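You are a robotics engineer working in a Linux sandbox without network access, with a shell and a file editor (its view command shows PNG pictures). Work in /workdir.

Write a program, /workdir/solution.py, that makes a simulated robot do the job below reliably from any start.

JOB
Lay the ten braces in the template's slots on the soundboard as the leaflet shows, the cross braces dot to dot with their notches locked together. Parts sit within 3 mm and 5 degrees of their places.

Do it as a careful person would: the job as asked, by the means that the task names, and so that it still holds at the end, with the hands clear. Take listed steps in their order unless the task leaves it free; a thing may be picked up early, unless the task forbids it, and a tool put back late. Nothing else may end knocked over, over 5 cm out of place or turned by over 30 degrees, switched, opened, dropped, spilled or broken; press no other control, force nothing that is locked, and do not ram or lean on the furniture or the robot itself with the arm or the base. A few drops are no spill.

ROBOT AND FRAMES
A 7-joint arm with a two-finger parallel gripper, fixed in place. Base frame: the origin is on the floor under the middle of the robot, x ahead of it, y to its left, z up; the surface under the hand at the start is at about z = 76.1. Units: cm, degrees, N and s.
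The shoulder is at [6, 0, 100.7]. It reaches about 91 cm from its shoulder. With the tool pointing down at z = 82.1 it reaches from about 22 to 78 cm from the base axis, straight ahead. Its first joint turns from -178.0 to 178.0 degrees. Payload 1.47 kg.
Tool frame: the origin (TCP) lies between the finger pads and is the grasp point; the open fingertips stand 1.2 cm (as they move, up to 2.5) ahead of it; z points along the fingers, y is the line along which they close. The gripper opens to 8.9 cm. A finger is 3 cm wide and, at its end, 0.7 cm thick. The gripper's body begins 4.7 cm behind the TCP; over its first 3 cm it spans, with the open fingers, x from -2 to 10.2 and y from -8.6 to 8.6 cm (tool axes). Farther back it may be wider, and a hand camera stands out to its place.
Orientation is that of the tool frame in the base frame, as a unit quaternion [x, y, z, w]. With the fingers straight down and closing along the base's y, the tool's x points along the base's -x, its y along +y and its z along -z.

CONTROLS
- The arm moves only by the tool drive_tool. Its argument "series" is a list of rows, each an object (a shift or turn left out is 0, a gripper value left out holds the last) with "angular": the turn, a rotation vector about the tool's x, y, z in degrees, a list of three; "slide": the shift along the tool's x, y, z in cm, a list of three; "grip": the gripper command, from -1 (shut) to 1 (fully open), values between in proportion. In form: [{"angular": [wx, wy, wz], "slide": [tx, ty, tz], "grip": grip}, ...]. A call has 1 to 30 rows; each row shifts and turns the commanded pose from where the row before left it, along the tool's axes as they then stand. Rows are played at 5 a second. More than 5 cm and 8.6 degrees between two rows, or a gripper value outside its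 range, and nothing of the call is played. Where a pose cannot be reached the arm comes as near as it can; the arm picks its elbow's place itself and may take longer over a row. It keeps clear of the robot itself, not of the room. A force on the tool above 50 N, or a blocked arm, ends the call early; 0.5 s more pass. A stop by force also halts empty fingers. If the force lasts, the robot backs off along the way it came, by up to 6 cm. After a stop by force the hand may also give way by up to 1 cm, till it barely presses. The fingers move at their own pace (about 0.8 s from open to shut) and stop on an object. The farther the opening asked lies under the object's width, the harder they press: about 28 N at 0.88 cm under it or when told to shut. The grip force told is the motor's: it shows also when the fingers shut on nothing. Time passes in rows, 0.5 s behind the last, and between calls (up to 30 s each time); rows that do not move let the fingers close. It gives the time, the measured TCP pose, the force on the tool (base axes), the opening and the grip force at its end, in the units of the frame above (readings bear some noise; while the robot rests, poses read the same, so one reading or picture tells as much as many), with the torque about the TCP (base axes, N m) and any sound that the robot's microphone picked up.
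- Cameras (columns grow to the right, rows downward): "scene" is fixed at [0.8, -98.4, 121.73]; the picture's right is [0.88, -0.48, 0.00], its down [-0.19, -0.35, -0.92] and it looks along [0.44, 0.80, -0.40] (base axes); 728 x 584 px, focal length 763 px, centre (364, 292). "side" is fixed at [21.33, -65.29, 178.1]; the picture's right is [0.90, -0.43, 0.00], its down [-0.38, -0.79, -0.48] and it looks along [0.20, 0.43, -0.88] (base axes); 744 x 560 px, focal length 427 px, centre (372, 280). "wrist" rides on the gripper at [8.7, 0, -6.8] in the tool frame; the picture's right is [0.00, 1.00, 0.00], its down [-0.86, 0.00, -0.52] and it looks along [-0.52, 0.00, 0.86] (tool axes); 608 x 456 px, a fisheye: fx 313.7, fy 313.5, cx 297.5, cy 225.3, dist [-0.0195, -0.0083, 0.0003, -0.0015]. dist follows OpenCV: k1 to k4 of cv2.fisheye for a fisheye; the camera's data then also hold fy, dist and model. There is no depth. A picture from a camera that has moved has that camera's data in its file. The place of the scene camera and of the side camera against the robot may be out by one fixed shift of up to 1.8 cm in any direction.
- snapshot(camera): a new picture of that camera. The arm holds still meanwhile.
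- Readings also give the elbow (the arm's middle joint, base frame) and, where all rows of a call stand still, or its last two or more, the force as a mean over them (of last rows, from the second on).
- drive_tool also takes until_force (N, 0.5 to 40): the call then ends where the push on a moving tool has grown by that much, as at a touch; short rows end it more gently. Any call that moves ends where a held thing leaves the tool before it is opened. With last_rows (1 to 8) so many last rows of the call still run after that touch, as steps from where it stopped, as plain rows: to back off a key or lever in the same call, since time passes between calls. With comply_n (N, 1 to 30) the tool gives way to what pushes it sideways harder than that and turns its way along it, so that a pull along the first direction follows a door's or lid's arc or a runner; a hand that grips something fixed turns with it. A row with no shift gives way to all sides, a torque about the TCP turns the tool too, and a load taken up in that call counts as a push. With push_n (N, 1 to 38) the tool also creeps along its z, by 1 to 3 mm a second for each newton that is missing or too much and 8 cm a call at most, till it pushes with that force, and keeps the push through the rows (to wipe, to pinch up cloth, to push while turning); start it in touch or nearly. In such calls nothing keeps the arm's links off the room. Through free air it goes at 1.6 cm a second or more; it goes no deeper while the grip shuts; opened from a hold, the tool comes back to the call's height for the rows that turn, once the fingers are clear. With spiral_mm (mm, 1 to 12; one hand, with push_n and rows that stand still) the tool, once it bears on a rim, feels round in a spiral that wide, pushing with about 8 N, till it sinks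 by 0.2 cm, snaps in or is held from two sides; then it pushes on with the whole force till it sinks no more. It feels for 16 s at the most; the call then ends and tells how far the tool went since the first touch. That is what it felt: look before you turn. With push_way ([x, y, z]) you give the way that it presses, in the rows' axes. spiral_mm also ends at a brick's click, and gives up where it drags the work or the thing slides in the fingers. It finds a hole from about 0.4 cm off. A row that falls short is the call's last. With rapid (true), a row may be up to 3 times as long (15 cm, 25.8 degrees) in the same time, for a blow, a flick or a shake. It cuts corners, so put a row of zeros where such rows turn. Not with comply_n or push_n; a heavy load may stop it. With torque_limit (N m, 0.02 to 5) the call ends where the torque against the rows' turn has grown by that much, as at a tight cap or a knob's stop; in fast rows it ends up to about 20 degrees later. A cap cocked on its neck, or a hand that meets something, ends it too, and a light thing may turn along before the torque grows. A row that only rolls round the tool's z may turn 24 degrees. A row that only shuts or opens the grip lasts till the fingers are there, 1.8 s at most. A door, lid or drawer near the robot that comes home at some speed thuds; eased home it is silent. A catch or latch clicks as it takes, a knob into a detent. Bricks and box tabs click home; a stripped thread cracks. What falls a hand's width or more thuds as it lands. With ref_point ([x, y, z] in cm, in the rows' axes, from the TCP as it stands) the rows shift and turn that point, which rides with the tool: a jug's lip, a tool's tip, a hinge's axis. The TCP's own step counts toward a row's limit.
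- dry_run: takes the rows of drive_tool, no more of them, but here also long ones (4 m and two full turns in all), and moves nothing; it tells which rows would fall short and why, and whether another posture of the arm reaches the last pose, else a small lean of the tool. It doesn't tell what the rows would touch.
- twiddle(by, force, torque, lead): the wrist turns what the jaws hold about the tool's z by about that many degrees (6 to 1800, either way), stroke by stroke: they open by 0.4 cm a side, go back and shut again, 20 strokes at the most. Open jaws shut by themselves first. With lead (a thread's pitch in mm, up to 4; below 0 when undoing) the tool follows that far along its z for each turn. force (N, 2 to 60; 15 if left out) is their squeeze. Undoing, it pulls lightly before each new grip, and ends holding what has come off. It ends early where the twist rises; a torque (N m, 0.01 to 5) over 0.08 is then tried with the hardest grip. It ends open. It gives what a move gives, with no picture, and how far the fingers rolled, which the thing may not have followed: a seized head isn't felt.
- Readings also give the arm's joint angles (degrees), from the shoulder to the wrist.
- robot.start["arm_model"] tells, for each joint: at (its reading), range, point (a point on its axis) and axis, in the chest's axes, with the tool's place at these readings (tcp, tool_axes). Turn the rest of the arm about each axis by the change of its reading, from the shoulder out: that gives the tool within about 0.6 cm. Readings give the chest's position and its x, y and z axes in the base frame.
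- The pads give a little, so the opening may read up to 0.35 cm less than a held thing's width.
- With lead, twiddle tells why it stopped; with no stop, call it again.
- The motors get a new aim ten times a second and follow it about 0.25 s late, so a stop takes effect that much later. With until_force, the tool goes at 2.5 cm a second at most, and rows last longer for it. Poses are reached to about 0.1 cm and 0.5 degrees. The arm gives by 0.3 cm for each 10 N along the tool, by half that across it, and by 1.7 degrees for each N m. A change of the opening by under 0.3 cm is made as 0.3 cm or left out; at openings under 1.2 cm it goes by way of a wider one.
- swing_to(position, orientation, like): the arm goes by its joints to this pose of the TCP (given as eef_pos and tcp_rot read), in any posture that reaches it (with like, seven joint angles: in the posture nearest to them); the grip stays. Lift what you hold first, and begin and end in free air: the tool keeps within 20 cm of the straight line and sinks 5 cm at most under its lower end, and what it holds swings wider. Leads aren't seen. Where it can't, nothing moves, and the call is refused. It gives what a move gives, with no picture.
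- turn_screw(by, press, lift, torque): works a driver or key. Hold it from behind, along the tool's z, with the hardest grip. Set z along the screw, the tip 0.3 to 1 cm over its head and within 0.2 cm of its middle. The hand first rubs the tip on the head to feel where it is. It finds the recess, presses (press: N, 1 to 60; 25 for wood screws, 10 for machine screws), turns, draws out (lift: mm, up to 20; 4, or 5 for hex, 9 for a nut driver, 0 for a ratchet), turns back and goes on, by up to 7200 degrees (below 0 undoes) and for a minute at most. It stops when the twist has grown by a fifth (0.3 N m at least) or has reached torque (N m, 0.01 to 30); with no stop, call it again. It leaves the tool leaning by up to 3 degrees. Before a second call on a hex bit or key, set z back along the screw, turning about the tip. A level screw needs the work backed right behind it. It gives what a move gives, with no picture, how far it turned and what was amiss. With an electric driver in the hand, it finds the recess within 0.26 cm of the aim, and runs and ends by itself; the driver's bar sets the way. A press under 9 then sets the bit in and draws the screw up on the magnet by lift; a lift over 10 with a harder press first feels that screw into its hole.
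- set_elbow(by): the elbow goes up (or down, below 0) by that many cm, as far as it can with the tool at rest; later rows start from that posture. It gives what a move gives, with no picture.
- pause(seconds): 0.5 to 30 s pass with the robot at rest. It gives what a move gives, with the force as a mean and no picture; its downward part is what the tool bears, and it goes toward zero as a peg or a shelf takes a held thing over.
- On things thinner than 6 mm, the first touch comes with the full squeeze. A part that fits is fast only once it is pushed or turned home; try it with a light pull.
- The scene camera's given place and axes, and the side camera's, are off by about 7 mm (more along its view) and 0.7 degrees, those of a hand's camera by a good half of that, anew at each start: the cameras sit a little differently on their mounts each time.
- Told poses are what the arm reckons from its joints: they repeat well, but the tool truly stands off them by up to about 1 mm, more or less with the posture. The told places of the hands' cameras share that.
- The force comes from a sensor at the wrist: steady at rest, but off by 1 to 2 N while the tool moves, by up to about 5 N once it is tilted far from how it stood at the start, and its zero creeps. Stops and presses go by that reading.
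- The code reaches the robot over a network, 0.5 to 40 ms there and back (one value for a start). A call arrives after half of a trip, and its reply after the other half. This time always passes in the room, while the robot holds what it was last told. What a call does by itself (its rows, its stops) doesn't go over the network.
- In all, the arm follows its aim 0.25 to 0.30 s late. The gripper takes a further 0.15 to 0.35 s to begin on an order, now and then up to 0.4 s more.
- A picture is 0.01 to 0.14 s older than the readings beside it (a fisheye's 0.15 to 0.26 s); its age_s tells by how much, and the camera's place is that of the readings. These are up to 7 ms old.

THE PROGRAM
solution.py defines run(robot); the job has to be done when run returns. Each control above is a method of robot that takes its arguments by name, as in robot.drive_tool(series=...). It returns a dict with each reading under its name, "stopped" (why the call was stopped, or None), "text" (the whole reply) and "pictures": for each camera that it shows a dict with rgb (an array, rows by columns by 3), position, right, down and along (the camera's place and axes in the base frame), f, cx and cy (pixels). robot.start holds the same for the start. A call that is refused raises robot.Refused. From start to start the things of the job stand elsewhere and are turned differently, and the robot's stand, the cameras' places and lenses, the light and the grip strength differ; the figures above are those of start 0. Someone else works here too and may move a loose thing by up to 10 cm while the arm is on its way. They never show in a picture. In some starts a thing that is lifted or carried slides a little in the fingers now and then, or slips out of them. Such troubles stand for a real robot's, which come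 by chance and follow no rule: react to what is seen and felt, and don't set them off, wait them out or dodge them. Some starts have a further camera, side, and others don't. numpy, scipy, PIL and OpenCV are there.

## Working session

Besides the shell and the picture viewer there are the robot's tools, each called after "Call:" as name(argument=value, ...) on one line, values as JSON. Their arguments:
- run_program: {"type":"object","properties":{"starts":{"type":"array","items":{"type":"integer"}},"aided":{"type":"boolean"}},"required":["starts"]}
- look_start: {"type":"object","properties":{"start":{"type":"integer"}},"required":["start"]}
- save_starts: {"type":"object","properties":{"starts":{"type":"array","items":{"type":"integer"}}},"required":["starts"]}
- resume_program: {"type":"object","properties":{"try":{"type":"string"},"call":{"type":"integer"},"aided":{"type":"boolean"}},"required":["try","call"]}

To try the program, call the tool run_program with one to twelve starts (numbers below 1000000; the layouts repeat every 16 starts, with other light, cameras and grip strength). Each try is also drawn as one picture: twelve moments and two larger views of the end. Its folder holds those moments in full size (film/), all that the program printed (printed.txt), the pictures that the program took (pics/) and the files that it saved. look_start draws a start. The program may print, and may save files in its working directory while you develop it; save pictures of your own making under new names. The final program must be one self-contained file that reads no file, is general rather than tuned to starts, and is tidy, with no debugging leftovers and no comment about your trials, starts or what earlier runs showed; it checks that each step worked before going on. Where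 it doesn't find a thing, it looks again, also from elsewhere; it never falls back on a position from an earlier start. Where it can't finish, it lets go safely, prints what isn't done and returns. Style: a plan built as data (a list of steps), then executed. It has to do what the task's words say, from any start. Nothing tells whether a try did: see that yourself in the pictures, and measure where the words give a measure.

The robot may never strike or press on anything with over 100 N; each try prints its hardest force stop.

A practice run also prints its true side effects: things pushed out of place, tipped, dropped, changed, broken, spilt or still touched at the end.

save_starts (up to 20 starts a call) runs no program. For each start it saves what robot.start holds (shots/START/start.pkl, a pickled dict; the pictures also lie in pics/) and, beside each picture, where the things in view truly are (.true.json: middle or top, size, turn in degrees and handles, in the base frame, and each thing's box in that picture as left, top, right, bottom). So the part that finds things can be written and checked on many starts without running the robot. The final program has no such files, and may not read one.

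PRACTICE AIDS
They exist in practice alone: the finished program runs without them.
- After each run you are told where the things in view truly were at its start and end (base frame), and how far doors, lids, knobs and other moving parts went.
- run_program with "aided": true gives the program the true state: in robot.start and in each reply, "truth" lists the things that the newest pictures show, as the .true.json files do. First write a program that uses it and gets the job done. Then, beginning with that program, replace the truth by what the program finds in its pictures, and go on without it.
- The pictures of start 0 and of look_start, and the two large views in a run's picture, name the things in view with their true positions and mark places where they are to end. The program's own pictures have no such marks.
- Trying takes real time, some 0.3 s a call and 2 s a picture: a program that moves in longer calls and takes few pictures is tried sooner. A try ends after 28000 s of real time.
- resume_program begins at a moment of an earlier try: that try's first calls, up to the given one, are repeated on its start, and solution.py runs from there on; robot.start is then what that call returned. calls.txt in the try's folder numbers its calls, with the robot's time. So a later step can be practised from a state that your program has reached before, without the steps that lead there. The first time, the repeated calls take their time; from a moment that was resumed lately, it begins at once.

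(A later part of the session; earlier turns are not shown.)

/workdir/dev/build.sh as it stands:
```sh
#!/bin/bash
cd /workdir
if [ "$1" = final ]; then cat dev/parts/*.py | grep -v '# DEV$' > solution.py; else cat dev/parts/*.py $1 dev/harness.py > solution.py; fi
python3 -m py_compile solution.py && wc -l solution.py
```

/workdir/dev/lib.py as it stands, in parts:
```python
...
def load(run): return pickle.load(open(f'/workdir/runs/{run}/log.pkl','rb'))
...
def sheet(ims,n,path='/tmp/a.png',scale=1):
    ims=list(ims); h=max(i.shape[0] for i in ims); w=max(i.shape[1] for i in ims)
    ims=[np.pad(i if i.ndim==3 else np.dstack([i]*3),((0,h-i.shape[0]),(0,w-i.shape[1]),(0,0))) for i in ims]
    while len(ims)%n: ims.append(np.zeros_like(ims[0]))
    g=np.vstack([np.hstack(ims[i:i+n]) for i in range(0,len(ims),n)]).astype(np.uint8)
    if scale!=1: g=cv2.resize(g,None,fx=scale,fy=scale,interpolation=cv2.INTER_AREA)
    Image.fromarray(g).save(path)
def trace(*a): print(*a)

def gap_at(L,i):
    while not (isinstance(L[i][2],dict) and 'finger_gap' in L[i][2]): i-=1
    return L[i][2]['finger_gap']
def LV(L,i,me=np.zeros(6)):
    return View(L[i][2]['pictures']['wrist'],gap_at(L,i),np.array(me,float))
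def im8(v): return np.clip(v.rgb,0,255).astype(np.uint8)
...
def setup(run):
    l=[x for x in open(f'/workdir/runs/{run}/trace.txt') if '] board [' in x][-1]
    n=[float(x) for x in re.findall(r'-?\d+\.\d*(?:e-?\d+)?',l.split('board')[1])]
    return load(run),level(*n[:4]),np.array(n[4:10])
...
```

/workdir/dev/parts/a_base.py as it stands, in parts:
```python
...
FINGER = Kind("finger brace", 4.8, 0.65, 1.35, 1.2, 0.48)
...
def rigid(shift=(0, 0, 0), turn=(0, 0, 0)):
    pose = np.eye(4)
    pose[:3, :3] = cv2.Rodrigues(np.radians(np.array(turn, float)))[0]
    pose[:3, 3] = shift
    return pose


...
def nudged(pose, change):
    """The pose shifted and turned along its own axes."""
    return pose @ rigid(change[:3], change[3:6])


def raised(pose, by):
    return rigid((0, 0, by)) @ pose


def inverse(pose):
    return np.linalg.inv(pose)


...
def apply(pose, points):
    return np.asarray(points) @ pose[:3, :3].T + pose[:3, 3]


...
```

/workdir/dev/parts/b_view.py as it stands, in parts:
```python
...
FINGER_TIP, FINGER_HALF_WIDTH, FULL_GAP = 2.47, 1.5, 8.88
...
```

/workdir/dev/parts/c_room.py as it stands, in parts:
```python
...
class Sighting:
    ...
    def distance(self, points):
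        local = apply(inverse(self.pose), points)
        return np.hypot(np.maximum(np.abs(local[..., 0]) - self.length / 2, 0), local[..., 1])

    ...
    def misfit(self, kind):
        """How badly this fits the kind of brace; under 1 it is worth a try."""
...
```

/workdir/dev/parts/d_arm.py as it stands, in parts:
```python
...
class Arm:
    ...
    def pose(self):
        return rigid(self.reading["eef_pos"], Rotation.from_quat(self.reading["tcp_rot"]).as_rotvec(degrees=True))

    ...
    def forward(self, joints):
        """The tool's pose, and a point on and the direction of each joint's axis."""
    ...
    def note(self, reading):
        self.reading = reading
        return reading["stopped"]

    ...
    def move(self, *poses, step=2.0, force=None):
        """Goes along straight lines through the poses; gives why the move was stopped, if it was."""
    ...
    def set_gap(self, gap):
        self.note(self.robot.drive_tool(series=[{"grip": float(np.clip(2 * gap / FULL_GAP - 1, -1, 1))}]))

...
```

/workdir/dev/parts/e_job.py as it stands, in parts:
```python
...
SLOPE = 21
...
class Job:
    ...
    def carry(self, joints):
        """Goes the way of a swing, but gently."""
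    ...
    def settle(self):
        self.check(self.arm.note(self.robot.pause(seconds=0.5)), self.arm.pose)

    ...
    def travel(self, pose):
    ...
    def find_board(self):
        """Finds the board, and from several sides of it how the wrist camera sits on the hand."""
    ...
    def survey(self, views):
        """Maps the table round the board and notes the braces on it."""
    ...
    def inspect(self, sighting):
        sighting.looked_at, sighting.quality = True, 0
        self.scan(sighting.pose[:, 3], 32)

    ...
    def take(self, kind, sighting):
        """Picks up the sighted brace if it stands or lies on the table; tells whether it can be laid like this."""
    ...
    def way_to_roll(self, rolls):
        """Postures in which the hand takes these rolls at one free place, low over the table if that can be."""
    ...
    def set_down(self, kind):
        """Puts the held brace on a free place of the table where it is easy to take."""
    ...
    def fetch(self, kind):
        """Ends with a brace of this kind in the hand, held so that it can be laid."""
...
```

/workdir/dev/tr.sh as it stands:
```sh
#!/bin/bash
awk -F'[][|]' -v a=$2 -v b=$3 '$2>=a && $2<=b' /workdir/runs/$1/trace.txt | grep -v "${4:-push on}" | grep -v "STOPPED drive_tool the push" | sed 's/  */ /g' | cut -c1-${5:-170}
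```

```bash
cd /workdir; cat > /tmp/t1.py <<'E'
exec(open('/workdir/dev/lib.py').read())
L,B,me=setup('028_start37')
ims=[]
for i in range(560,760):
    if L[i][0]=='snapshot' and L[i][2]['pictures']['wrist']['along'][2]>-0.3:
        v=LV(L,i,me); ims.append(im8(v)[150:456,130:480]); print(i,gap_at(L,i),[ (t['centre'],t['tilt'],t['foot_top_z']) for t in L[i][2]['truth'] if 'finger' in t['name']], L[i-1][2]['eef_pos'])
for i in range(604,610): print(i,L[i][0],L[i][1] if i>606 else '',L[i][2].get('finger_gap'),L[i][2].get('time_s'))
sheet(ims,2,scale=1.5)
E
python3 /tmp/t1.py; grep -h "turned\| up " runs/02[2-8]*/trace.txt | cut -c1-40 | paste - - | head -40
```

```text
607 1.37 [([42.0, 25.6, 96.7], 33, [96.0, 97.5]), ([33.5, -8.0, 76.8], 0, [76.1, 77.4]), ([30.4, -5.0, 76.8], 0, [76.1, 77.4]), ([58.4, -19.7, 74.3], 90, [74.0, 74.6])] [43.11, 23.61, 95.81]
610 0.0 [([45.1, 20.7, 94.1], 121, [93.4, 94.7]), ([33.5, -8.0, 76.8], 0, [76.1, 77.4]), ([30.4, -5.0, 76.8], 0, [76.1, 77.4]), ([58.4, -19.7, 74.3], 90, [74.0, 74.6])] [43.1, 23.61, 95.8]
650 1.37 [([41.5, -3.6, 76.9], 90, [76.5, 77.2]), ([33.5, -8.0, 76.8], 0, [76.1, 77.4]), ([30.4, -5.0, 76.8], 0, [76.1, 77.4]), ([30.9, -43.4, 96.8], 32, [96.0, 97.5])] [32.87, -42.13, 95.83]
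653 0.0 [([41.5, -3.6, 76.9], 90, [76.5, 77.2]), ([33.5, -8.0, 76.8], 0, [76.1, 77.4]), ([30.4, -5.0, 76.8], 0, [76.1, 77.4]), ([35.9, -40.3, 94.1], 121, [93.5, 94.7])] [32.87, -42.12, 95.83]
749 1.37 [([53.2, 17.1, 96.7], 33, [96.0, 97.5]), ([33.5, -8.0, 76.8], 0, [76.1, 77.4]), ([30.4, -5.0, 76.8], 0, [76.1, 77.4]), ([41.7, -34.5, 74.3], 90, [74.0, 74.7])] [52.23, 19.16, 95.76]
752 0.0 [([51.0, 22.5, 94.0], 121, [93.4, 94.7]), ([33.5, -8.0, 76.8], 0, [76.1, 77.4]), ([30.4, -5.0, 76.8], 0, [76.1, 77.4]), ([41.7, -34.5, 74.3], 90, [74.0, 74.7])] [52.23, 19.16, 95.76]
604 drive_tool  1.37 932.9
605 drive_tool  1.37 935.1
606 pause  1.37 936.1
607 snapshot {'camera': 'wrist'} None None
608 drive_tool {'series': [{'grip': -0.5837089174826194}]} 1.85 937.3
609 drive_tool {'series': [{'grip': -1.0}]} 0.0 938.4
[78|16] up 1.35 [ -0.064 -69.     21.   	[81|17] turned 0.65
[78|16] up 1.36 [ -0.106 -69.04   20.96 	[81|17] turned 0.64
[85|17] up 1.64 [ -0.195 -68.932  21.067	[88|18] turned 0.8
[440|102] up 1.56 [-0.038 68.902 21.098]	[443|103] turned 0.88
[387|91] up 1.55 [  0.088 -69.325  20.67	[390|92] turned 0.87
[214|47] up 1.45 [  0.282 -69.02   20.97	[217|48] turned 0.65
[329|68] up 1.45 [-0.123 68.813 21.186] 	[332|69] turned 0.65
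[589|127] up 1.51 [-0.091 68.75  21.25 ]	[592|128] turned 0.88
[204|53] up 1.44 [ -0.013 -68.9    21.1 	[207|54] turned 0.6
[333|77] up 1.37 [  0.228 -69.247  20.75	[336|78] turned 0.0
[453|103] up 1.32 [-0.228 69.247 20.751]	[456|104] turned 0.0
[606|131] up 1.37 [ -0.043 -69.121  20.8	[609|132] turned 0.0
[649|141] up 1.37 [-0.037 69.172 20.828]	[652|142] turned 0.0
[748|160] up 1.37 [-0.13 68.67 21.33] [ 	[751|161] turned 0.0
[851|186] up 1.32 [ -0.034 -69.103  20.8	[854|187] turned 0.0
[891|195] up 1.32 [ -0.028 -68.918  21.0	[894|196] turned 0.0
```

View /tmp/a.png

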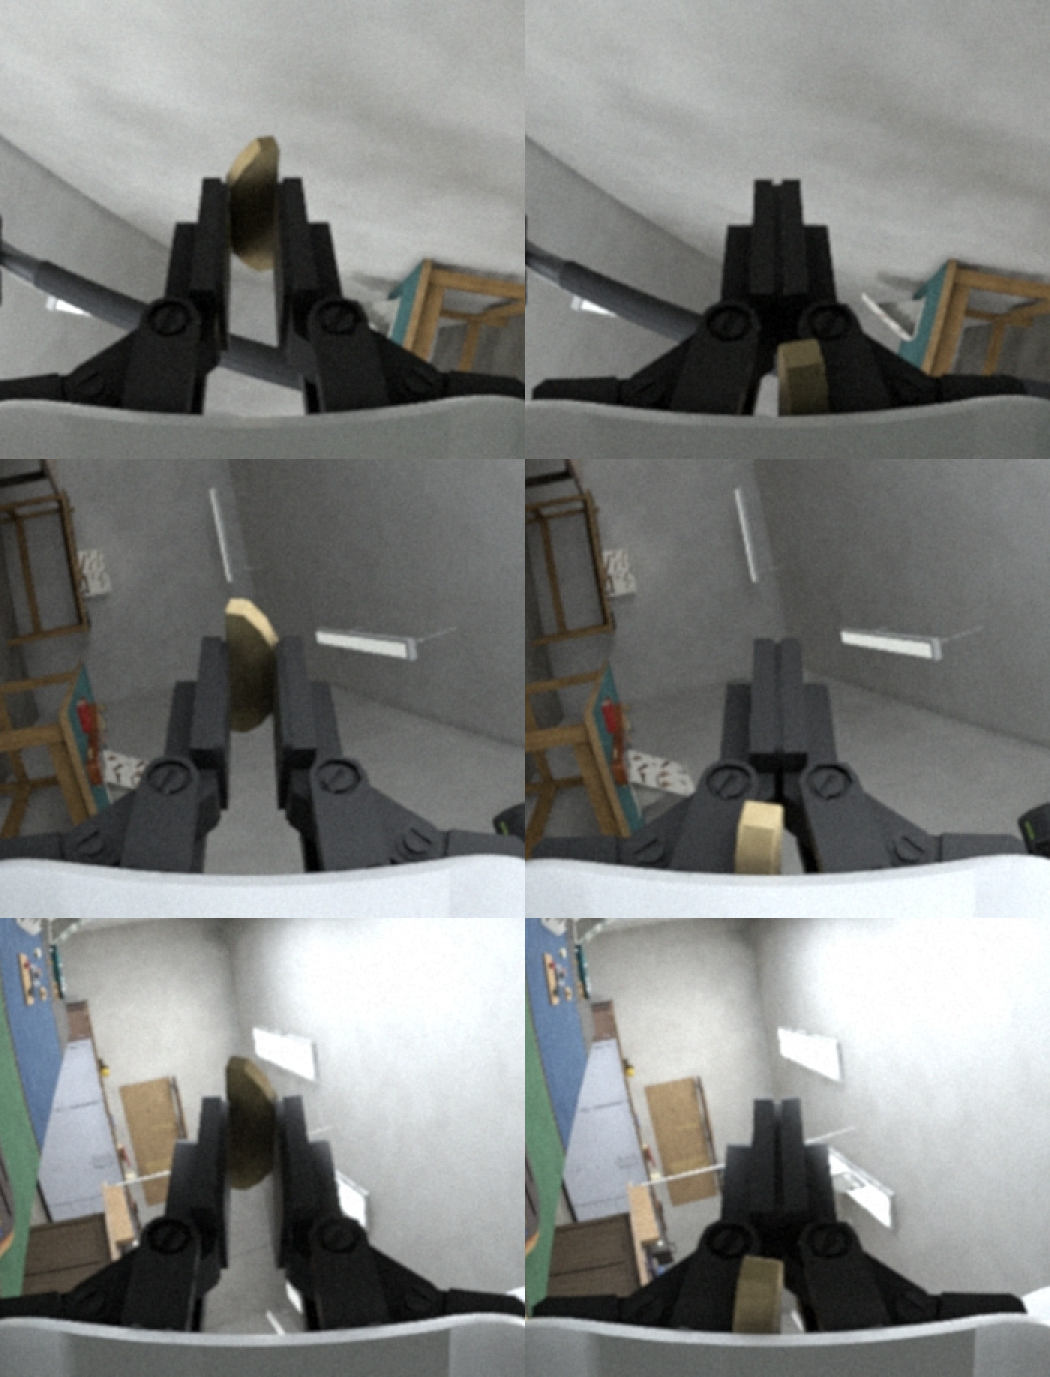

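```bash
cd /workdir; grep -H " up 1" runs/0*/trace.txt | cut -c1-70 | head -30; for r in $(grep -l " up 1.3[56]" runs/0*/trace.txt); do d=$(dirname $r); echo $d; grep -B6 -A3 " up 1.3[56]" $r | cut -c1-170; done | head -40; d=$(dirname $(grep -l " up 1.35" runs/0*/trace.txt | head -1)); grep -A28 "def stand_up" $d/solution.py
```

```text
runs/022_start1/trace.txt:[78|16] up 1.35 [ -0.064 -69.     21.   ] [-
runs/022_start15/trace.txt:[78|16] up 1.36 [ -0.106 -69.04   20.96 ] [
runs/023_start15/trace.txt:[85|17] up 1.64 [ -0.195 -68.932  21.067] [
runs/028_start32/trace.txt:[440|102] up 1.56 [-0.038 68.902 21.098] [ 
runs/028_start34/trace.txt:[387|91] up 1.55 [  0.088 -69.325  20.675] 
runs/028_start36/trace.txt:[214|47] up 1.45 [  0.282 -69.02   20.978] 
runs/028_start36/trace.txt:[329|68] up 1.45 [-0.123 68.813 21.186] [ 9
runs/028_start36/trace.txt:[589|127] up 1.51 [-0.091 68.75  21.25 ] [ 
runs/028_start37/trace.txt:[204|53] up 1.44 [ -0.013 -68.9    21.1  ] 
runs/028_start37/trace.txt:[333|77] up 1.37 [  0.228 -69.247  20.751] 
runs/028_start37/trace.txt:[453|103] up 1.32 [-0.228 69.247 20.751] [ 
runs/028_start37/trace.txt:[606|131] up 1.37 [ -0.043 -69.121  20.879]
runs/028_start37/trace.txt:[649|141] up 1.37 [-0.037 69.172 20.828] [-
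runs/028_start37/trace.txt:[748|160] up 1.37 [-0.13 68.67 21.33] [ 47.
runs/028_start37/trace.txt:[851|186] up 1.32 [ -0.034 -69.103  20.897]
runs/028_start37/trace.txt:[891|195] up 1.32 [ -0.028 -68.918  21.082]
runs/022_start1
[59|14] sightings 8 (53.2,0.0,167 L14.3) (50.5,11.6,-157 L4.8)
[59|14] grasp 0.02 True [ 0.    0.   -3.22  0.    0.    0.  ] [  -0.   -0. -180.] [ 14.56   17.947   0.    130.804   0.002  31.246  -8.125]
[63|15]   identify finger brace False [50.657 10.913 74.123] -157.23 {back:0.75 front:1.00 side:1.00 taper:1.00}
[63|15] grasp 0.03 True [   0.       0.      -2.781   -0.      -0.    -180.   ] [-11.04  -0.    -0.  ] [ 18.058  18.254   0.    131.41  -21.592  31.231  13.894]
[66|16]   identify finger brace False [50.692 10.911 74.123] -157.62 {back:1.00 front:1.00 side:0.62 taper:0.80}
[69|16] closed None 1.35 [-0.058  0.031 -0.042 -0.099  0.11   0.268] [0.1, -0.2, 0.5]
[78|16] up 1.35 [ -0.064 -69.     21.   ] [-25.1  49.5   6.4  95.2  75.8 120.4 -51.4]
[81|17] turned 0.65
[86|18] set down [55.467  7.739 73.798] -171.05318708127757
[90|18] set [-0.01  -0.002 -0.469  0.009 -0.114  0.114]
runs/022_start15
[59|14] sightings 5 (48.0,-31.2,-171 L20.3) (57.0,-54.7,100 L14.2) (44.7,-51.9,134 L14.2) (53.6,-39.1,91 L4.9) (71.0,-38.0,-142 L5.0)
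[59|14] grasp 0.1 True [ 0.    0.   -3.22  0.    0.    0.  ] [  -0.   -0. -180.] [-39.433  41.784   0.     90.441   0.005  47.778  49.595]
[63|15]   identify finger brace False [ 52.947 -39.146  74.201] 90.67 {back:1.00 front:1.00 side:1.00 taper:1.00}
[63|15] grasp 0.11 True [   0.       0.      -2.781   -0.      -0.    -180.   ] [-11.04  -0.     0.  ] [-36.87   49.796   0.     75.444  -7.47   63.751  56.293]
[66|16]   identify finger brace False [ 52.929 -39.11   74.202] 90.76 {back:1.00 front:1.00 side:1.00 taper:1.00}
[69|16] closed None 1.36 [ 0.005  0.061 -0.017  0.086 -0.003  0.113] [0.3, -0.1, 0.6]
[78|16] up 1.36 [ -0.106 -69.04   20.96 ] [-84.4  49.2   7.1  95.4  75.5 120.  -51.1]
[81|17] turned 0.64
[86|18] set down [ 38.241 -38.179  73.876] 130.2017740142943
[90|18] set [-0.005  0.079 -0.456  0.16  -0.2    0.104]
    def stand_up(self, kind, top_side):
        """Turns upright a brace that is held aslant by its foot and its top.

        The hand rolls till it points a little upward, with the foot on the lower finger. When the
        fingers open a little, the brace tips over onto that finger, and they shut on its sides.
        """
        way = self.way_to_roll(-top_side * np.array([0, 30, 60, 85, 90 + SLOPE]))
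        self.travel(self.arm.forward(way[0])[0])
        for joints in way[1:]:
            self.carry(joints)
        self.settle()
        trace("up", self.arm.gap, np.degrees(np.arcsin(self.arm.pose[2, :3])), self.arm.joints)  # DEV
        self.look()  # DEV
        self.arm.set_gap(np.hypot(kind.width, kind.height) + 0.35)
        self.arm.set_gap(0)
        trace("turned", self.arm.gap)  # DEV
        self.look()  # DEV
        if self.arm.gap < kind.width + 0.15:
            self.in_hand = self.in_hand @ rigid((0, 0, kind.width))
        for joints in way[-2::-1]:
            self.carry(joints)

    def set_down(self, kind):
        """Puts the held brace on a free place of the table where it is easy to take."""
        here = self.arm.pose @ self.in_hand
        body = np.outer(np.linspace(-0.5, 0.5, 3 + int(kind.length)), (kind.length, 0, 0))
        span = np.arange(-60, 61, 3)
        places = sorted(product(span, span, (0, 30, -30, 60, -60, 90, -90, 135, -135)),
                        key=lambda place: np.hypot(*place[:2]) + abs(place[2]) / 6)
```

```bash
cd /workdir; cat > dev/ups.py <<'E'
import sys,glob,pickle,re,numpy as np
from scipy.spatial.transform import Rotation
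for p in sys.argv[1:]:
  for d in sorted(glob.glob(f'/workdir/runs/{p}_start*')):
    ls=[l for l in open(d+'/trace.txt') if '] up ' in l or '] turned' in l]
    if not ls: continue
    L=pickle.load(open(d+'/log.pkl','rb'))
    for l in ls:
        i=int(l[1:].split('|')[0]); r=L[i][2]; e=np.array(r['eef_pos']); R=Rotation.from_quat(r['tcp_rot']).as_matrix()
        T=[t for t in L[i+1][2].get('truth',[]) if 'centre' in t]
        t=min(T,key=lambda t:np.linalg.norm(np.array(t['centre'])-e)) if T else None
        print(d[-11:] if ' up ' in l else '   ->',*( (t['name'][:6],t['tilt'],np.round((np.array(t['centre'])-e)@R,1)) if t else ()),r['finger_gap'],r['finger_force'],r['time_s'],end='\n' if 'turned' in l else ' ')
E
python3 dev/ups.py 022 023 028; python3 - <<'E'
import pickle
L=pickle.load(open('/workdir/runs/028_start37/log.pkl','rb'))
print(L[608][2]['text'][:900])
E
```

```text
/022_start1 finger 33 [ 0.1 -0.1  2.4] 1.35 28.1 125.5    -> finger 111 [ 0.1 -0.   1.4] 0.65 27.3 127.9
022_start15 finger 33 [0.1 0.  2.4] 1.36 24.7 125.7    -> finger 111 [0.1 0.  1.6] 0.64 25.0 128.0
023_start15 red-do 35 [0.6 0.  2.4] 1.64 24.6 138.0    -> red-do 112 [0.6 0.  1. ] 0.8 25.0 140.4
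028_start32 narrow 39 [0.1 0.  2.5] 1.56 28.2 678.3    -> narrow 112 [0.1 0.  1.4] 0.88 28.0 680.5
028_start34 narrow 38 [ 0.2 -0.1  2.4] 1.55 27.8 589.1    -> narrow 112 [ 0.3 -0.1  1.1] 0.87 28.1 591.5
028_start36 long t 34 [0.1 0.  2.4] 1.45 24.2 337.6    -> long t 112 [ 0.  -0.   1.6] 0.65 23.6 340.1
028_start36 short  32 [ 0.1 -0.   2.5] 1.45 23.7 519.6    -> short  112 [-0.   0.1  1.2] 0.65 23.7 522.6
028_start36 narrow 40 [0.  0.  2.5] 1.51 23.9 900.8    -> narrow 112 [0.  0.  0.7] 0.88 23.7 903.4
028_start37 short  29 [-0.4 -0.1  2.7] 1.44 23.0 315.5    -> short  111 [-0.5 -0.1 -0.3] 0.6 21.9 318.4
028_start37 finger 32 [-0.  -0.1  2.5] 1.37 23.4 508.0    -> finger 121 [-0.1  0.3 -4. ] 0.0 16.7 510.7
028_start37 finger 33 [0.  0.  2.5] 1.32 23.1 693.4    -> finger 122 [ 0.1 -0.4 -3.9] 0.0 17.5 695.9
028_start37 finger 33 [ 0.1 -0.   2.4] 1.37 22.9 936.1    -> finger 121 [ 0.1  0.3 -3.9] 0.0 16.1 938.4
028_start37 finger 32 [0.  0.1 2.5] 1.37 22.8 998.0    -> finger 121 [ 0.1 -0.4 -3.9] 0.0 16.8 1000.5
028_start37 finger 33 [0.1 0.  2.5] 1.37 22.7 1144.6    -> finger 121 [ 0.2 -0.3 -4. ] 0.0 16.5 1147.5
028_start37 finger 25 [ 0.2 -0.   2.7] 1.32 22.7 1288.5    -> finger 90 [ -1.8  16.9 -15.8] 0.0 17.2 1290.8
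028_start37 finger 33 [ 0.1 -0.   2.5] 1.32 23.1 1346.4    -> finger 121 [ 0.1  0.3 -4. ] 0.0 17.8 1349.0
time_s: 937.3
eef_pos: [43.11, 23.61, 95.8]
tcp_rot: [-0.545, -0.158, 0.23, 0.791]
ft_force: [0.2, -0.2, -0.2]
mean force: [0.15, -0.16, -0.06]
wrist_torque: [-0.04, -0.06, 0.05]
finger_gap: 1.85
finger_force: 0.0
joint angles: [4.6, 42.4, -5.2, 107.5, 74.0, 126.6, -60.1]
elbow: [29.6, 1.39, 118.8]
joints allow a turn about the tool's z of: [230.0, -120.0]
chest position: [0.01, 0.0, 100.7]
chest axes: [[1.0, 0.0, 0.0], [0.0, 1.0, 0.0], [0.0, 0.0, 1.0]]
```

```bash
cd /workdir; grep -n "^ *60[5-8]\b" runs/028_start37/calls.txt | cut -c1-160; cat > solution.py <<'E'
import numpy as np
from scipy.spatial.transform import Rotation
def run(robot):
    def g(gap): return 2*gap/8.88-1
    def tell(tag,r):
        s=robot.snapshot(camera="wrist"); e=np.array(r['eef_pos']); R=Rotation.from_quat(r['tcp_rot']).as_matrix()
        t=min((t for t in s['truth'] if 'centre' in t),key=lambda t:np.linalg.norm(np.array(t['centre'])-e))
        print(tag,round(np.degrees(np.arcsin(R[2,2])),1),t['tilt'],np.round((np.array(t['centre'])-e)@R,2),r['finger_gap'],r['time_s'])
        return R
    r=robot.pause(seconds=0.5); R=tell('start',r)
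    def pulse(gap,n):
        rows=[{"grip":g(gap),"slide":[0.02,0,0]}]+[{"slide":[0.01,0,0]}]*n+[{"grip":-1,"slide":[-0.02,0,0]}]+[{}]*4
        return robot.drive_tool(series=rows)
    tell('pulse0',pulse(1.9,0))
    sign=1 if R[2,1]<0 else -1
    def roll(by):
        return robot.drive_tool(series=[{"angular":[sign*by/2,0,0]}]*2+[{}]*3)
    tell('roll',roll(-9))
    for k in range(5):
        robot.drive_tool(series=[{"grip":g(1.9)}]); tell('long',robot.drive_tool(series=[{"grip":-1}]))
        roll(2)
E
```

```text
605:605 937.3 s drive_tool
606:606 938.4 s drive_tool
607:607 938.4 s snapshot
608:608 940.2 s drive_tool
```

Call:
resume_program(try="028_start37", call=606, aided=true)

```text
start 37: the program ran to its end; ended at 962 s after 26 calls; force stops 0; side effects: none; picture: runs/029_start37/film.png
truly, at the start (base frame, cm): red-dotted cross brace middle [42.1, 18.2, 74.8], turned -172.0 degrees; blue-dotted cross brace middle [41.0, 24.1, 74.8], turned -3.0 degrees; long tone bar middle [54.3, 35.0, 74.7], turned -36.0 degrees; short tone bar middle [56.1, -57.4, 74.7], turned -120.0 degrees; wide transverse brace middle [49.5, -37.8, 74.8], turned 2.0 degrees; narrow transverse brace middle [66.9, -49.8, 74.7], turned 103.0 degrees; finger brace middle [37.6, -44.4, 74.7], turned -84.0 degrees; finger brace middle [28.2, -45.8, 74.7], turned -88.0 degrees; finger brace middle [41.4, -47.1, 74.7], turned 72.0 degrees; finger brace middle [25.2, -38.8, 74.7], turned 77.0 degrees
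truly, at the end (base frame, cm): red-dotted cross brace middle [39.2, -9.2, 76.9], turned -45.0 degrees; blue-dotted cross brace middle [43.8, -9.1, 76.9], turned -135.0 degrees; long tone bar middle [42.0, 3.1, 76.8], turned 21.0 degrees; short tone bar middle [38.0, 6.9, 76.8], turned -157.0 degrees; wide transverse brace middle [49.6, -37.8, 74.8], turned 2.0 degrees; narrow transverse brace middle [67.3, -49.7, 74.7], turned 102.0 degrees; finger brace middle [38.1, -3.9, 76.9], turned -176.0 degrees; finger brace middle [33.5, -7.9, 76.8], turned 15.0 degrees; finger brace middle [30.4, -5.0, 76.8], turned 15.0 degrees; finger brace middle [35.6, -39.0, 74.3], turned 135.0 degrees
start 21.1 0 [-13.35  13.71 -17.41] 0.0 937.1
pulse0 21.1 0 [-13.35  13.71 -17.41] 0.0 939.9
roll 12.2 0 [-13.33  16.21 -15.16] 0.0 941.5
long 12.2 0 [-13.33  16.21 -15.16] 0.0 944.0
long 13.9 0 [-13.3   15.76 -15.67] 0.0 948.1
long 16.1 0 [-13.24  15.18 -16.24] 0.0 952.4
long 17.9 0 [-13.27  14.62 -16.73] 0.0 956.5
long 20.1 0 [-13.23  13.92 -17.32] 0.0 960.4
```

```bash
cd /workdir; sed -n 600,606p runs/028_start37/calls.txt
```

```text
600 930.8 s drive_tool
601 932.9 s drive_tool
602 935.1 s drive_tool
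603 936.1 s pause
604 936.1 s snapshot
605 937.3 s drive_tool
606 938.4 s drive_tool
```

Call:
resume_program(try="028_start37", call=603, aided=true)

```text
start 37: the program ran to its end; ended at 960 s after 26 calls; force stops 0; side effects: none; picture: runs/030_start37/film.png
truly, at the start (base frame, cm): red-dotted cross brace middle [42.1, 18.2, 74.8], turned -172.0 degrees; blue-dotted cross brace middle [41.0, 24.1, 74.8], turned -3.0 degrees; long tone bar middle [54.3, 35.0, 74.7], turned -36.0 degrees; short tone bar middle [56.1, -57.4, 74.7], turned -120.0 degrees; wide transverse brace middle [49.5, -37.8, 74.8], turned 2.0 degrees; narrow transverse brace middle [66.9, -49.8, 74.7], turned 103.0 degrees; finger brace middle [37.6, -44.4, 74.7], turned -84.0 degrees; finger brace middle [28.2, -45.8, 74.7], turned -88.0 degrees; finger brace middle [41.4, -47.1, 74.7], turned 72.0 degrees; finger brace middle [25.2, -38.8, 74.7], turned 77.0 degrees
truly, at the end (base frame, cm): red-dotted cross brace middle [39.2, -9.2, 76.9], turned -45.0 degrees; blue-dotted cross brace middle [43.8, -9.1, 76.9], turned -135.0 degrees; long tone bar middle [42.0, 3.1, 76.8], turned 21.0 degrees; short tone bar middle [38.0, 6.9, 76.8], turned -157.0 degrees; wide transverse brace middle [49.6, -37.8, 74.8], turned 2.0 degrees; narrow transverse brace middle [67.3, -49.7, 74.7], turned 102.0 degrees; finger brace middle [38.1, -3.9, 76.9], turned -176.0 degrees; finger brace middle [33.5, -7.9, 76.8], turned 15.0 degrees; finger brace middle [30.4, -5.0, 76.8], turned 15.0 degrees; finger brace middle [35.6, -39.0, 74.3], turned 135.0 degrees
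start 21.1 0 [-13.35  13.71 -17.41] 0.0 934.8
pulse0 21.1 0 [-13.36  13.71 -17.41] 0.0 937.4
roll 11.9 0 [-13.35  16.32 -15.02] 0.0 938.9
long 11.9 0 [-13.35  16.33 -15.02] 0.0 941.5
long 14.0 0 [-13.46  15.68 -15.6 ] 0.0 945.6
long 15.9 0 [-13.38  15.22 -16.17] 0.0 949.7
long 18.1 0 [-13.34  14.55 -16.77] 0.0 954.0
long 19.9 0 [-13.37  13.97 -17.23] 0.0 958.0
```

```bash
cd /workdir; cat > dev/x_stand.py <<'E'

def tell(job, tag):
    s = job.robot.snapshot(camera="wrist"); tool = job.arm.pose
    t = min((t for t in s['truth'] if 'centre' in t), key=lambda t: np.linalg.norm(np.array(t['centre']) - tool[:3, 3]))
    at = apply(inverse(tool), t['centre'])
    trace("TELL", tag, round(np.degrees(np.arcsin(tool[2, 2])), 1), t['tilt'], np.round(at, 1), job.arm.gap, job.arm.reading['finger_force'])
    return at

def tip_over(job, kind, way):
    job.fetch(kind)
    job.set_down(kind)
    s = job.sightings[-1]
    tool = raised(s.pose @ inverse(job.in_hand), 0.2)
    job.arm.set_gap(5)
    job.move(tool, step=0.5)
    job.move(nudged(job.arm.aim, (0, way * 3.6, 0, 0, 0, 0)), step=1.2)
    job.move(raised(job.arm.aim, 5))
    job.sightings = [o for o in job.sightings if o is s or o.misfit(kind) > 1]
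    job.inspect(s)
    return min(job.sightings, key=lambda o: o.distance(s.pose[:3, 3]))

def x_stand_up(self, kind, top_side):
    way = self.way_to_roll(-top_side * np.array([0, 30, 60, 85, 90 + SLOPE]))
    self.travel(self.arm.forward(way[0])[0])
    for joints in way[1:]:
        self.carry(joints)
    self.settle()
    tell(self, "up")
    g = 2 * 1.85 / FULL_GAP - 1
    def pulse(n):
        rows = [{"grip": g, "slide": [0.02, 0, 0]}] + [{"slide": [0.01, 0, 0]}] * n + [{"grip": -1, "slide": [-0.02, 0, 0]}] + [{}] * 4
        self.arm.note(self.robot.drive_tool(series=rows))
    for n in (0, 0, 1, 1, 2):
        pulse(n); at = tell(self, f"pulse{n}")
        if self.arm.gap < 0.9: break
    if self.arm.gap > 0.3 and X.pop():
        self.move(nudged(self.arm.aim, (0, 0, 0, top_side * 9, 0, 0)))
        for k in range(7):
            self.arm.set_gap(1.85); self.arm.set_gap(0)
            if tell(self, "long")[2] < at[2] - 0.8: break
            self.move(nudged(self.arm.aim, (0, 0, 0, -top_side * 2, 0, 0)))
    if self.arm.gap < kind.width + 0.15:
        self.in_hand = self.in_hand @ rigid((0, 0, kind.width))
    for joints in way[-2::-1]:
        self.carry(joints)
Job.stand_up = x_stand_up
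X = [1, 0, 0]

def run(robot):
    job = Job(robot)
    job.survey(job.find_board())
    for way in (1, -1, 1):
        try:
            s = tip_over(job, FINGER, way)
            job.take(FINGER, s)
            if job.held: job.set_down(FINGER)
        except Trouble as t:
            trace("TROUBLE", t)
            if job.held: job.set_down(FINGER)
E
dev/build.sh dev/x_stand.py
```

```text
1778 solution.py
```

Call:
run_program(starts=[37,36,1,32], aided=true)

```text
start 37: the program ran to its end; ended at 241 s after 156 calls; force stops 0; side effects: none; picture: runs/031_start37/film.png
truly, at the start (base frame, cm): red-dotted cross brace middle [42.1, 18.2, 74.8], turned -172.0 degrees; blue-dotted cross brace middle [41.0, 24.1, 74.8], turned -3.0 degrees; long tone bar middle [54.3, 35.0, 74.7], turned -36.0 degrees; short tone bar middle [56.1, -57.4, 74.7], turned -120.0 degrees; wide transverse brace middle [49.5, -37.8, 74.8], turned 2.0 degrees; narrow transverse brace middle [66.9, -49.8, 74.7], turned 103.0 degrees; finger brace middle [37.6, -44.4, 74.7], turned -84.0 degrees; finger brace middle [28.2, -45.8, 74.7], turned -88.0 degrees; finger brace middle [41.4, -47.1, 74.7], turned 72.0 degrees; finger brace middle [25.2, -38.8, 74.7], turned 77.0 degrees
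truly, at the end (base frame, cm): red-dotted cross brace middle [42.1, 18.2, 74.8], turned -172.0 degrees; blue-dotted cross brace middle [41.0, 24.1, 74.8], turned -3.0 degrees; long tone bar middle [54.3, 35.0, 74.7], turned -36.0 degrees; short tone bar middle [56.1, -57.4, 74.7], turned -120.0 degrees; wide transverse brace middle [49.5, -37.8, 74.8], turned 2.0 degrees; narrow transverse brace middle [66.9, -49.8, 74.7], turned 103.0 degrees; finger brace middle [35.9, -40.5, 74.3], turned -54.0 degrees; finger brace middle [25.6, -47.4, 74.7], turned -85.0 degrees; finger brace middle [41.5, -50.5, 74.3], turned 72.0 degrees; finger brace middle [25.2, -38.8, 74.7], turned 77.0 degrees

start 36: the program ran to its end; ended at 337 s after 213 calls; force stops 0; side effects: br finger3 is still touched; picture: runs/031_start36/film.png
truly, at the start (base frame, cm): red-dotted cross brace middle [24.0, 50.3, 74.8], turned 45.0 degrees; blue-dotted cross brace middle [19.1, 51.8, 74.8], turned 45.0 degrees; long tone bar middle [19.3, 70.9, 74.7], turned -79.0 degrees; short tone bar middle [83.2, 13.4, 74.7], turned -153.0 degrees; wide transverse brace middle [65.4, 10.8, 74.8], turned 40.0 degrees; narrow transverse brace middle [59.8, -3.3, 74.7], turned -51.0 degrees; finger brace middle [36.0, 14.5, 74.7], turned -80.0 degrees; finger brace middle [56.9, -7.6, 74.7], turned 159.0 degrees; finger brace middle [41.6, 6.6, 74.7], turned 153.0 degrees; finger brace middle [82.6, 3.6, 74.7], turned -55.0 degrees; leaflet middle [66.9, 45.2, 87.3], turned -48.0 degrees
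truly, at the end (base frame, cm): red-dotted cross brace middle [24.0, 50.3, 74.8], turned 45.0 degrees; blue-dotted cross brace middle [19.4, 51.7, 74.8], turned 47.0 degrees; long tone bar middle [19.3, 70.9, 74.7], turned -79.0 degrees; short tone bar middle [83.2, 13.4, 74.7], turned -153.0 degrees; wide transverse brace middle [65.4, 10.8, 74.8], turned 40.0 degrees; narrow transverse brace middle [59.8, -3.3, 74.7], turned -51.0 degrees; finger brace middle [36.0, 14.5, 74.7], turned -80.0 degrees; finger brace middle [56.9, -7.6, 74.7], turned 159.0 degrees; finger brace middle [41.6, 6.6, 74.7], turned 153.0 degrees; finger brace middle [13.7, 49.8, 95.9], turned 77.0 degrees

start 1: the program ran to its end; ended at 231 s after 155 calls; force stops 0; side effects: none; picture: runs/031_start1/film.png
truly, at the start (base frame, cm): red-dotted cross brace middle [12.0, 51.3, 74.8], turned 40.0 degrees; blue-dotted cross brace middle [17.6, 64.5, 74.8], turned 48.0 degrees; long tone bar middle [6.1, 71.6, 74.7], turned -51.0 degrees; short tone bar middle [74.6, 0.1, 74.7], turned -159.0 degrees; wide transverse brace middle [67.6, 23.9, 74.8], turned 54.0 degrees; narrow transverse brace middle [53.2, 0.0, 74.7], turned -13.0 degrees; finger brace middle [78.7, 22.2, 74.7], turned 8.0 degrees; finger brace middle [28.8, 21.5, 74.7], turned 31.0 degrees; finger brace middle [50.8, 10.7, 74.7], turned -155.0 degrees; finger brace middle [34.0, 14.6, 74.7], turned -51.0 degrees
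truly, at the end (base frame, cm): red-dotted cross brace middle [12.0, 51.3, 74.8], turned 40.0 degrees; blue-dotted cross brace middle [17.6, 64.5, 74.8], turned 48.0 degrees; long tone bar middle [6.1, 71.6, 74.7], turned -51.0 degrees; short tone bar middle [74.6, 0.1, 74.7], turned -159.0 degrees; wide transverse brace middle [67.6, 23.9, 74.8], turned 54.0 degrees; narrow transverse brace middle [53.2, 0.0, 74.7], turned -13.0 degrees; finger brace middle [78.7, 22.2, 74.7], turned 8.0 degrees; finger brace middle [28.8, 21.5, 74.7], turned 31.0 degrees; finger brace middle [51.5, 9.5, 74.7], turned -155.0 degrees; finger brace middle [34.0, 14.6, 74.7], turned -51.0 degrees

start 32: the program ran to its end; ended at 206 s after 145 calls; force stops 0; side effects: none; picture: runs/031_start32/film.png
truly, at the start (base frame, cm): red-dotted cross brace middle [46.1, 29.1, 74.8], turned -7.0 degrees; blue-dotted cross brace middle [37.8, 22.1, 74.8], turned 10.0 degrees; long tone bar middle [45.5, 45.5, 74.7], turned 54.0 degrees; short tone bar middle [57.5, -46.6, 74.7], turned -170.0 degrees; wide transverse brace middle [35.1, -35.6, 74.8], turned -7.0 degrees; narrow transverse brace middle [70.9, -33.5, 74.7], turned 26.0 degrees; finger brace middle [40.3, -56.9, 74.7], turned 50.0 degrees; finger brace middle [25.9, -41.3, 74.7], turned 145.0 degrees; finger brace middle [39.9, -50.9, 74.7], turned 95.0 degrees; finger brace middle [30.3, -30.3, 74.7], turned -36.0 degrees; leaflet middle [75.8, 1.8, 87.3], turned -77.0 degrees
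truly, at the end (base frame, cm): red-dotted cross brace middle [46.1, 29.1, 74.8], turned -7.0 degrees; blue-dotted cross brace middle [37.8, 22.1, 74.8], turned 10.0 degrees; long tone bar middle [45.5, 45.5, 74.7], turned 54.0 degrees; short tone bar middle [57.5, -46.6, 74.7], turned -170.0 degrees; wide transverse brace middle [35.1, -35.6, 74.8], turned -7.0 degrees; narrow transverse brace middle [70.9, -33.5, 74.7], turned 26.0 degrees; finger brace middle [40.3, -56.9, 74.7], turned 50.0 degrees; finger brace middle [25.9, -41.3, 74.7], turned 145.0 degrees; finger brace middle [27.7, -55.7, 74.3], turned 82.0 degrees; finger brace middle [30.3, -30.3, 74.7], turned -36.0 degrees
```

```bash
cd /workdir; for s in 37 36 1 32; do echo == $s; grep -E "TELL|TROUBLE|closed" runs/031_start$s/trace.txt | sed 's/  */ /g' | cut -c1-70; done
```

```text
== 37
[30|9] closed None 0.65 [ 0.001 0.045 -0.054 -0.093 -0.067 0.231] [-0.
[57|13] closed None 0.0 [-0.029 -0.004 -0.091 -0.05 -0.145 -0.003] [-0
[67|15] closed None 0.65 [-0.009 -0.014 -0.034 -0. 0. -0.062] [0.1, 0.
[94|19] closed None 1.37 [-0.007 -0.012 -0.032 0.16 -0.002 -0.07 ] [-0
[104|20] TELL up 21.1 33 [ 0. -0.1 2.5] 1.32 22.9
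[106|21] TELL pulse0 21.1 111 [ 0. -0.1 1.2] 0.65 22.5
[126|23] closed None 0.65 [-0.017 0.031 -0.024 0.1 -0.055 -0.057] [0.2
[153|27] closed None 1.37 [ 0.001 0.023 -0.045 0.056 -0.131 -0.183] [0
[156|27] TROUBLE it slipped out of the fingers
== 36
[30|9] closed None 0.68 [-0.017 -0.052 -0.062 -0.19 0.09 0.035] [0.2, 
[57|13] closed None 1.36 [ 0.031 -0.029 0.005 -0.048 0.201 0.05 ] [-0.
[68|14] TELL up 21.0 33 [-0.1 0. 2.5] 1.36 23.8
[70|15] TELL pulse0 21.0 111 [-0. -0. 1.2] 0.65 23.2
[90|17] closed None 0.65 [-0.023 0.034 -0.025 -0.071 0.09 -0.041] [-0.
[117|21] closed None 1.36 [-0.043 0.001 0.02 -0.001 -0.081 0.01 ] [-0.
[127|22] TELL up 20.8 33 [ 0.1 -0. 2.5] 1.33 24.2
[129|23] TELL pulse0 20.8 110 [0.1 0. 1.3] 0.65 23.2
[149|25] closed None 0.65 [-0.031 0.01 -0.025 -0. 0. 0.167] [0.0, -0.2
[176|29] closed None 1.36 [-0.028 0.014 -0.004 -0.165 -0.227 -0.204] [
[186|30] TELL up 21.1 33 [0.1 0.1 2.5] 1.36 24.0
[188|31] TELL pulse0 21.1 112 [0.1 0. 1.1] 0.65 23.8
[192|32] TELL long 12.0 103 [0.2 0.1 1.1] 0.65 23.4
[196|33] TELL long 13.9 105 [0. 0. 1.1] 0.65 23.0
[200|34] TELL long 15.9 107 [0. 0. 1.] 0.65 23.5
[204|35] TELL long 17.9 109 [0.1 0.1 1. ] 0.65 23.2
[208|36] TELL long 20.0 111 [ 0.1 -0. 1. ] 0.65 23.4
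[212|37] TELL long 22.2 122 [ 0.1 -0.3 -3.9] 0.0 19.6
[213|37] TROUBLE it slipped out of the fingers
== 1
[30|9] closed None 0.65 [ 0.067 0.064 -0.072 0. 0. 0.116] [-0.2, 0.1, 
[56|13] closed None 0.65 [ 0.03 0.027 0.008 -0.162 0.199 0.086] [-0.1,
[75|16] closed None 0.65 [-0.035 -0.019 -0.012 -0.137 0.087 0.162] [0.
[101|20] closed None 0.65 [ 0.004 -0.03 -0.022 0.249 -0.062 0.061] [0.
[120|23] closed None 0.65 [-0.011 0.04 -0.012 0.249 -0.062 0.09 ] [-0.
[146|27] closed None 0.65 [ 0.018 -0.01 -0.002 0.063 0.248 0.084] [0.2
== 32
[30|9] closed None 0.65 [ 0.002 0.018 -0.003 -0.078 -0.084 0.044] [0.1
[56|13] closed None 0.65 [-0.026 0.031 -0.013 -0.006 0.162 -0.063] [0.
[75|16] closed None 0.65 [ 0.009 -0.001 -0.024 -0.006 0.162 -0.171] [0
[101|20] closed None 0.65 [-0.009 0.017 -0.064 0.006 -0.162 -0.178] [0
[120|23] closed None 0.65 [-0.003 0.01 -0.023 0. 0. -0.205] [0.1, 0.0,
```

```bash
cd /workdir; dev/tr.sh 031_start37 44 60 zzz 170;  dev/tr.sh 031_start37 143 157 zzz 170; python3 - <<'E'
import pickle,numpy as np
L=pickle.load(open('/workdir/runs/031_start37/log.pkl','rb'))
for i in list(range(44,61))+list(range(150,157)):
    r=L[i][2]
    print(i,L[i][0],r.get('eef_pos'),r.get('finger_gap'),(r.get('stopped') or '')[:50],[(t['centre'],t['yaw'],t['tilt']) for t in r.get('truth',[]) if 'finger' in t['name'] and t['tilt']>0] if L[i][0]=='snapshot' else '')
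E
```

```text
[47|11] sightings 4 (49.5,-37.9,-178 L20.2) (56.1,-57.5,60 L14.2) (25.4,-39.0,78 L4.8) (40.6,-49.8,71 L4.7) (28.4,-45.9,93 L4.7) (37.7,-44.6,96 L4.8)
[47|11] grasp 0.11 True [ 0. 0. -3.22 0. 0. 0. ] [ -0. -0. -180.] [-55.223 40.109 0. 93.487 -0.003 46.396 53.471]
[51|12] identify finger brace False [ 41.101 -49.984 74.15 ] 71.63 {front:1.00 side:1.00 taper:1.00}
[51|12] grasp 0.08 True [ 0. 0. -2.781 -0. -0. -180. ] [11.04 0. 0. ] [-56.974 35.535 0. 105.027 13.231 31.443 40.581]
[54|13] identify finger brace False [ 41.123 -49.975 74.15 ] 71.51 {front:1.00 side:1.00 taper:1.00}
[57|13] STOPPED drive_tool stopped in row 1: the held thing left the tool; the commanded pose is now the measured one
[57|13] closed None 0.0 [-0.029 -0.004 -0.091 -0.05 -0.145 -0.003] [-0.3, 0.5, 0.0]
[58|13] grasp 0.06 True [ 0. 0. -3.22 0. 0. 0. ] [ -0. -0. -180.] [-54.643 30.48 0. 110.158 -0.003 39.354 29.707]
[143|25] sightings 6 (41.5,-50.5,71 L4.8) (32.2,-42.5,122 L4.8) (25.3,-39.0,76 L4.8) (25.6,-47.4,94 L4.6)
[143|25] grasp 0.0 True [ 0. 0. -3.22 0. 0. 0. ] [ -0. -0. -180.] [-58.341 23.398 0. 121.981 -0.004 34.613 0.066]
[147|26] identify finger brace False [ 32.673 -42.16 74.15 ] 121.71 {front:1.00 side:1.00 taper:1.00}
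[147|26] grasp 0.04 True [ 0. 0. -2.781 -0. -0. -180. ] [11.04 -0. -0. ] [-62.2 24.565 0. 120.809 18.574 36.838 -19.027]
[150|27] identify finger brace False [ 32.64 -42.065 74.15 ] 121.99 {front:1.00 side:1.00 taper:1.00}
[153|27] closed None 1.37 [ 0.001 0.023 -0.045 0.056 -0.131 -0.183] [0.3, 0.3, 0.4]
[156|27] STOPPED drive_tool stopped in row 4: the held thing left the tool; the commanded pose is now the measured one
[156|27] TROUBLE it slipped out of the fingers
[156|27] END real 257 cpu 14
44 swing_to [39.29, -47.17, 95.62] 4.99  
45 pause [39.25, -47.15, 95.67] 4.99  
46 drive_tool [39.26, -47.15, 95.67] 8.88  
47 snapshot None None  [([40.5, -49.8, 74.3], 71.0, 90)]
48 swing_to [40.6, -49.83, 87.07] 8.88  
49 pause [40.6, -49.82, 87.06] 8.88  
50 drive_tool [40.6, -49.81, 87.06] 3.29  
51 snapshot None None  [([40.5, -49.8, 74.3], 71.0, 90)]
52 drive_tool [40.6, -49.82, 87.06] 1.87  
53 drive_tool [39.54, -49.44, 79.15] 1.87  
54 snapshot None None  [([40.5, -49.8, 74.3], 71.0, 90)]
55 drive_tool [39.59, -49.48, 78.86] 1.87  
56 drive_tool [40.02, -49.54, 76.7] 1.87 stopped in row 24: the force on the tool changed b 
57 drive_tool [40.03, -49.58, 76.78] 0.0 stopped in row 1: the held thing left the tool; th 
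58 drive_tool [38.25, -48.99, 86.61] 0.0  
59 swing_to [37.7, -44.6, 87.02] 0.0  
60 pause [37.68, -44.6, 87.1] 0.0  
150 snapshot None None  [([32.1, -42.5, 74.3], -58.0, 90), ([41.5, -50.5, 74.3], 72.0, 90)]
151 drive_tool [31.33, -42.89, 78.83] 1.87  
152 drive_tool [31.64, -42.7, 76.73] 1.87 stopped in row 24: the force on the tool changed b 
153 drive_tool [31.64, -42.69, 76.73] 1.37  
154 drive_tool [31.5, -42.76, 77.7] 1.37  
155 drive_tool [31.45, -42.79, 81.62] 1.37  
156 drive_tool [32.73, -42.69, 87.92] 0.0 stopped in row 4: the held thing left the tool; th 
```

```bash
cd /workdir; cat > /tmp/t1.py <<'E'
exec(open('/workdir/dev/lib.py').read())
L,B,me=setup('028_start41')
ims=[]
for i in (238,241,244,257):
    v=LV(L,i,me); ims.append(im8(v)); print(i,[ (t['centre'],t['yaw'],t['tilt'],t['foot_top_z']) for t in L[i][2]['truth'] if 'short' in t['name']])
for i in list(range(245,254))+list(range(264,273)): print(i,L[i][0],L[i][2].get('eef_pos'),L[i][2].get('finger_gap'),L[i][2].get('ft_force'),(L[i][2].get('stopped') or '')[:40])
sheet(ims,2,scale=1.3)
E
python3 /tmp/t1.py; dev/tr.sh 028_start41 324 900 "identify\|board seen\|verify\|sightings" 150 | head -20
```

```text
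238 [([46.6, 33.6, 76.9], 7.0, 90, [76.5, 77.2])]
241 [([46.6, 33.6, 76.9], 7.0, 90, [76.5, 77.2])]
244 [([46.6, 33.6, 76.9], 7.0, 90, [76.5, 77.2])]
257 [([46.6, 33.8, 76.9], -1.0, 90, [76.5, 77.2])]
245 swing_to [53.33, 35.64, 88.96] 8.88 [-0.6, 1.0, -0.5] 
246 pause [53.33, 35.66, 88.95] 8.88 [-0.4, 1.1, -0.4] 
247 drive_tool [53.33, 35.66, 88.95] 2.52 [-0.6, 1.0, -0.4] 
248 drive_tool [51.51, 34.87, 83.3] 2.52 [-0.6, 0.9, -0.6] 
249 drive_tool [51.0, 34.62, 81.6] 2.52 [-0.4, 0.8, -0.5] 
250 drive_tool [50.34, 34.3, 79.56] 2.52 [-0.6, 0.4, 0.3] stopped in row 25: the force on the tool
251 drive_tool [50.42, 34.34, 79.67] 2.52 [-0.4, 0.7, -0.4] 
252 drive_tool [50.53, 34.44, 79.93] 0.0 [0.0, 1.0, 4.5] 
253 drive_tool [51.75, 34.88, 83.87] 0.0 [-0.5, 0.8, -0.6] stopped in row 3: the held thing left th
264 swing_to [46.08, 33.86, 89.01] 8.88 [-0.2, 0.7, -0.1] 
265 pause [46.0, 33.91, 89.01] 8.88 [-0.1, 0.8, -0.2] 
266 drive_tool [46.0, 33.91, 89.01] 2.56 [-0.3, 0.8, -0.2] 
267 drive_tool [46.06, 33.94, 83.03] 2.56 [-0.5, 0.7, -0.3] 
268 drive_tool [46.08, 33.94, 81.21] 2.56 [-0.5, 0.6, 0.1] 
269 drive_tool [46.06, 33.99, 79.98] 2.56 [-0.4, 0.7, 0.6] stopped in row 16: the force on the tool
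270 drive_tool [46.13, 33.88, 80.06] 2.56 [-0.5, 0.7, -0.3] 
271 drive_tool [46.13, 33.89, 80.06] 0.0 [-0.5, 0.7, -0.3] 
272 drive_tool [46.06, 33.87, 89.0] 0.0 [-0.3, 0.9, -0.2] 
[324|80] fallen [53.773 33.833 77.073] [39.321 33.953 76.958]
[324|80] grasp 6.54 False [ 0. 0. -2.59 0. 0. 0. ] [ 0. 0. -180.] [ 39.958 25.159 0. 115.111 -0.472 39.384 40.807]
[332|80] closed None 0.0 [ 0.002 -0.017 -1.064 0.117 0.117 -0.016] [-0.4, 0.4, -0.3]
[382|96] fallen [53.851 33.812 77.085] [39.407 33.937 76.985]
[382|96] grasp 6.65 False [ 0. 0. -2.59 0. 0. 0. ] [ 0. -0. -180.] [ 39.873 25.24 0. 114.928 -0.409 39.531 40.693]
[390|96] closed None 0.0 [-0.004 -0.045 -1.015 0.116 -0.168 -0.037] [-0.4, 0.3, -0.3]
[434|110] TROUBLE it was not found, or could not be taken
[446|114] ===== short tone bar 652.1
[452|116] fallen [53.94 33.79 77.012] [39.388 33.961 77.049]
[452|116] grasp 6.67 False [ 0. 0. -2.59 0. 0. 0. ] [ 0. 0. -180.] [ 39.729 25.524 0. 114.363 0.141 40.224 40.305]
[460|116] closed None 0.0 [ 0.016 -0.025 -1.039 0.001 0.26 -0.102] [-0.6, 0.4, -0.4]
[471|119] fallen [53.886 33.799 77.027] [39.463 33.953 76.957]
[471|119] grasp 6.66 False [ 0. 0. -2.59 0. 0. 0. ] [ 0. 0. -180.] [ 39.817 25.396 0. 114.739 -0.29 39.653 40.662]
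[479|119] closed None 0.0 [ 0.014 -0.014 -1.078 0.002 0.179 0.074] [-0.5, 0.4, -0.3]
[484|120] grasp 1.01 True [ 1.099 0. -3.497 0. 6. 0. ] [-0. 0. -0.] [ 29.301 71.457 0. 37.876 2.647 65.194 -24.699]
[534|136] fallen [53.728 33.798 77.048] [39.334 33.96 77.132]
[534|136] grasp 6.65 False [ 0. 0. -2.59 0. 0. 0. ] [ 0. 0. -180.] [ 39.781 25.386 0. 114.428 0.329 40.441 40.182]
[542|136] closed None 0.0 [ 0.028 -0.002 -0.981 0.111 -0.124 -0.184] [-0.4, 0.2, -0.3]
[592|152] fallen [53.896 33.82 77.037] [39.43 33.943 77.237]
[592|152] grasp 6.61 False [ 0. 0. -2.59 0. 0. 0. ] [ 0. -0. -180.] [ 39.588 25.695 0. 113.739 0.769 41.175 39.503]
```

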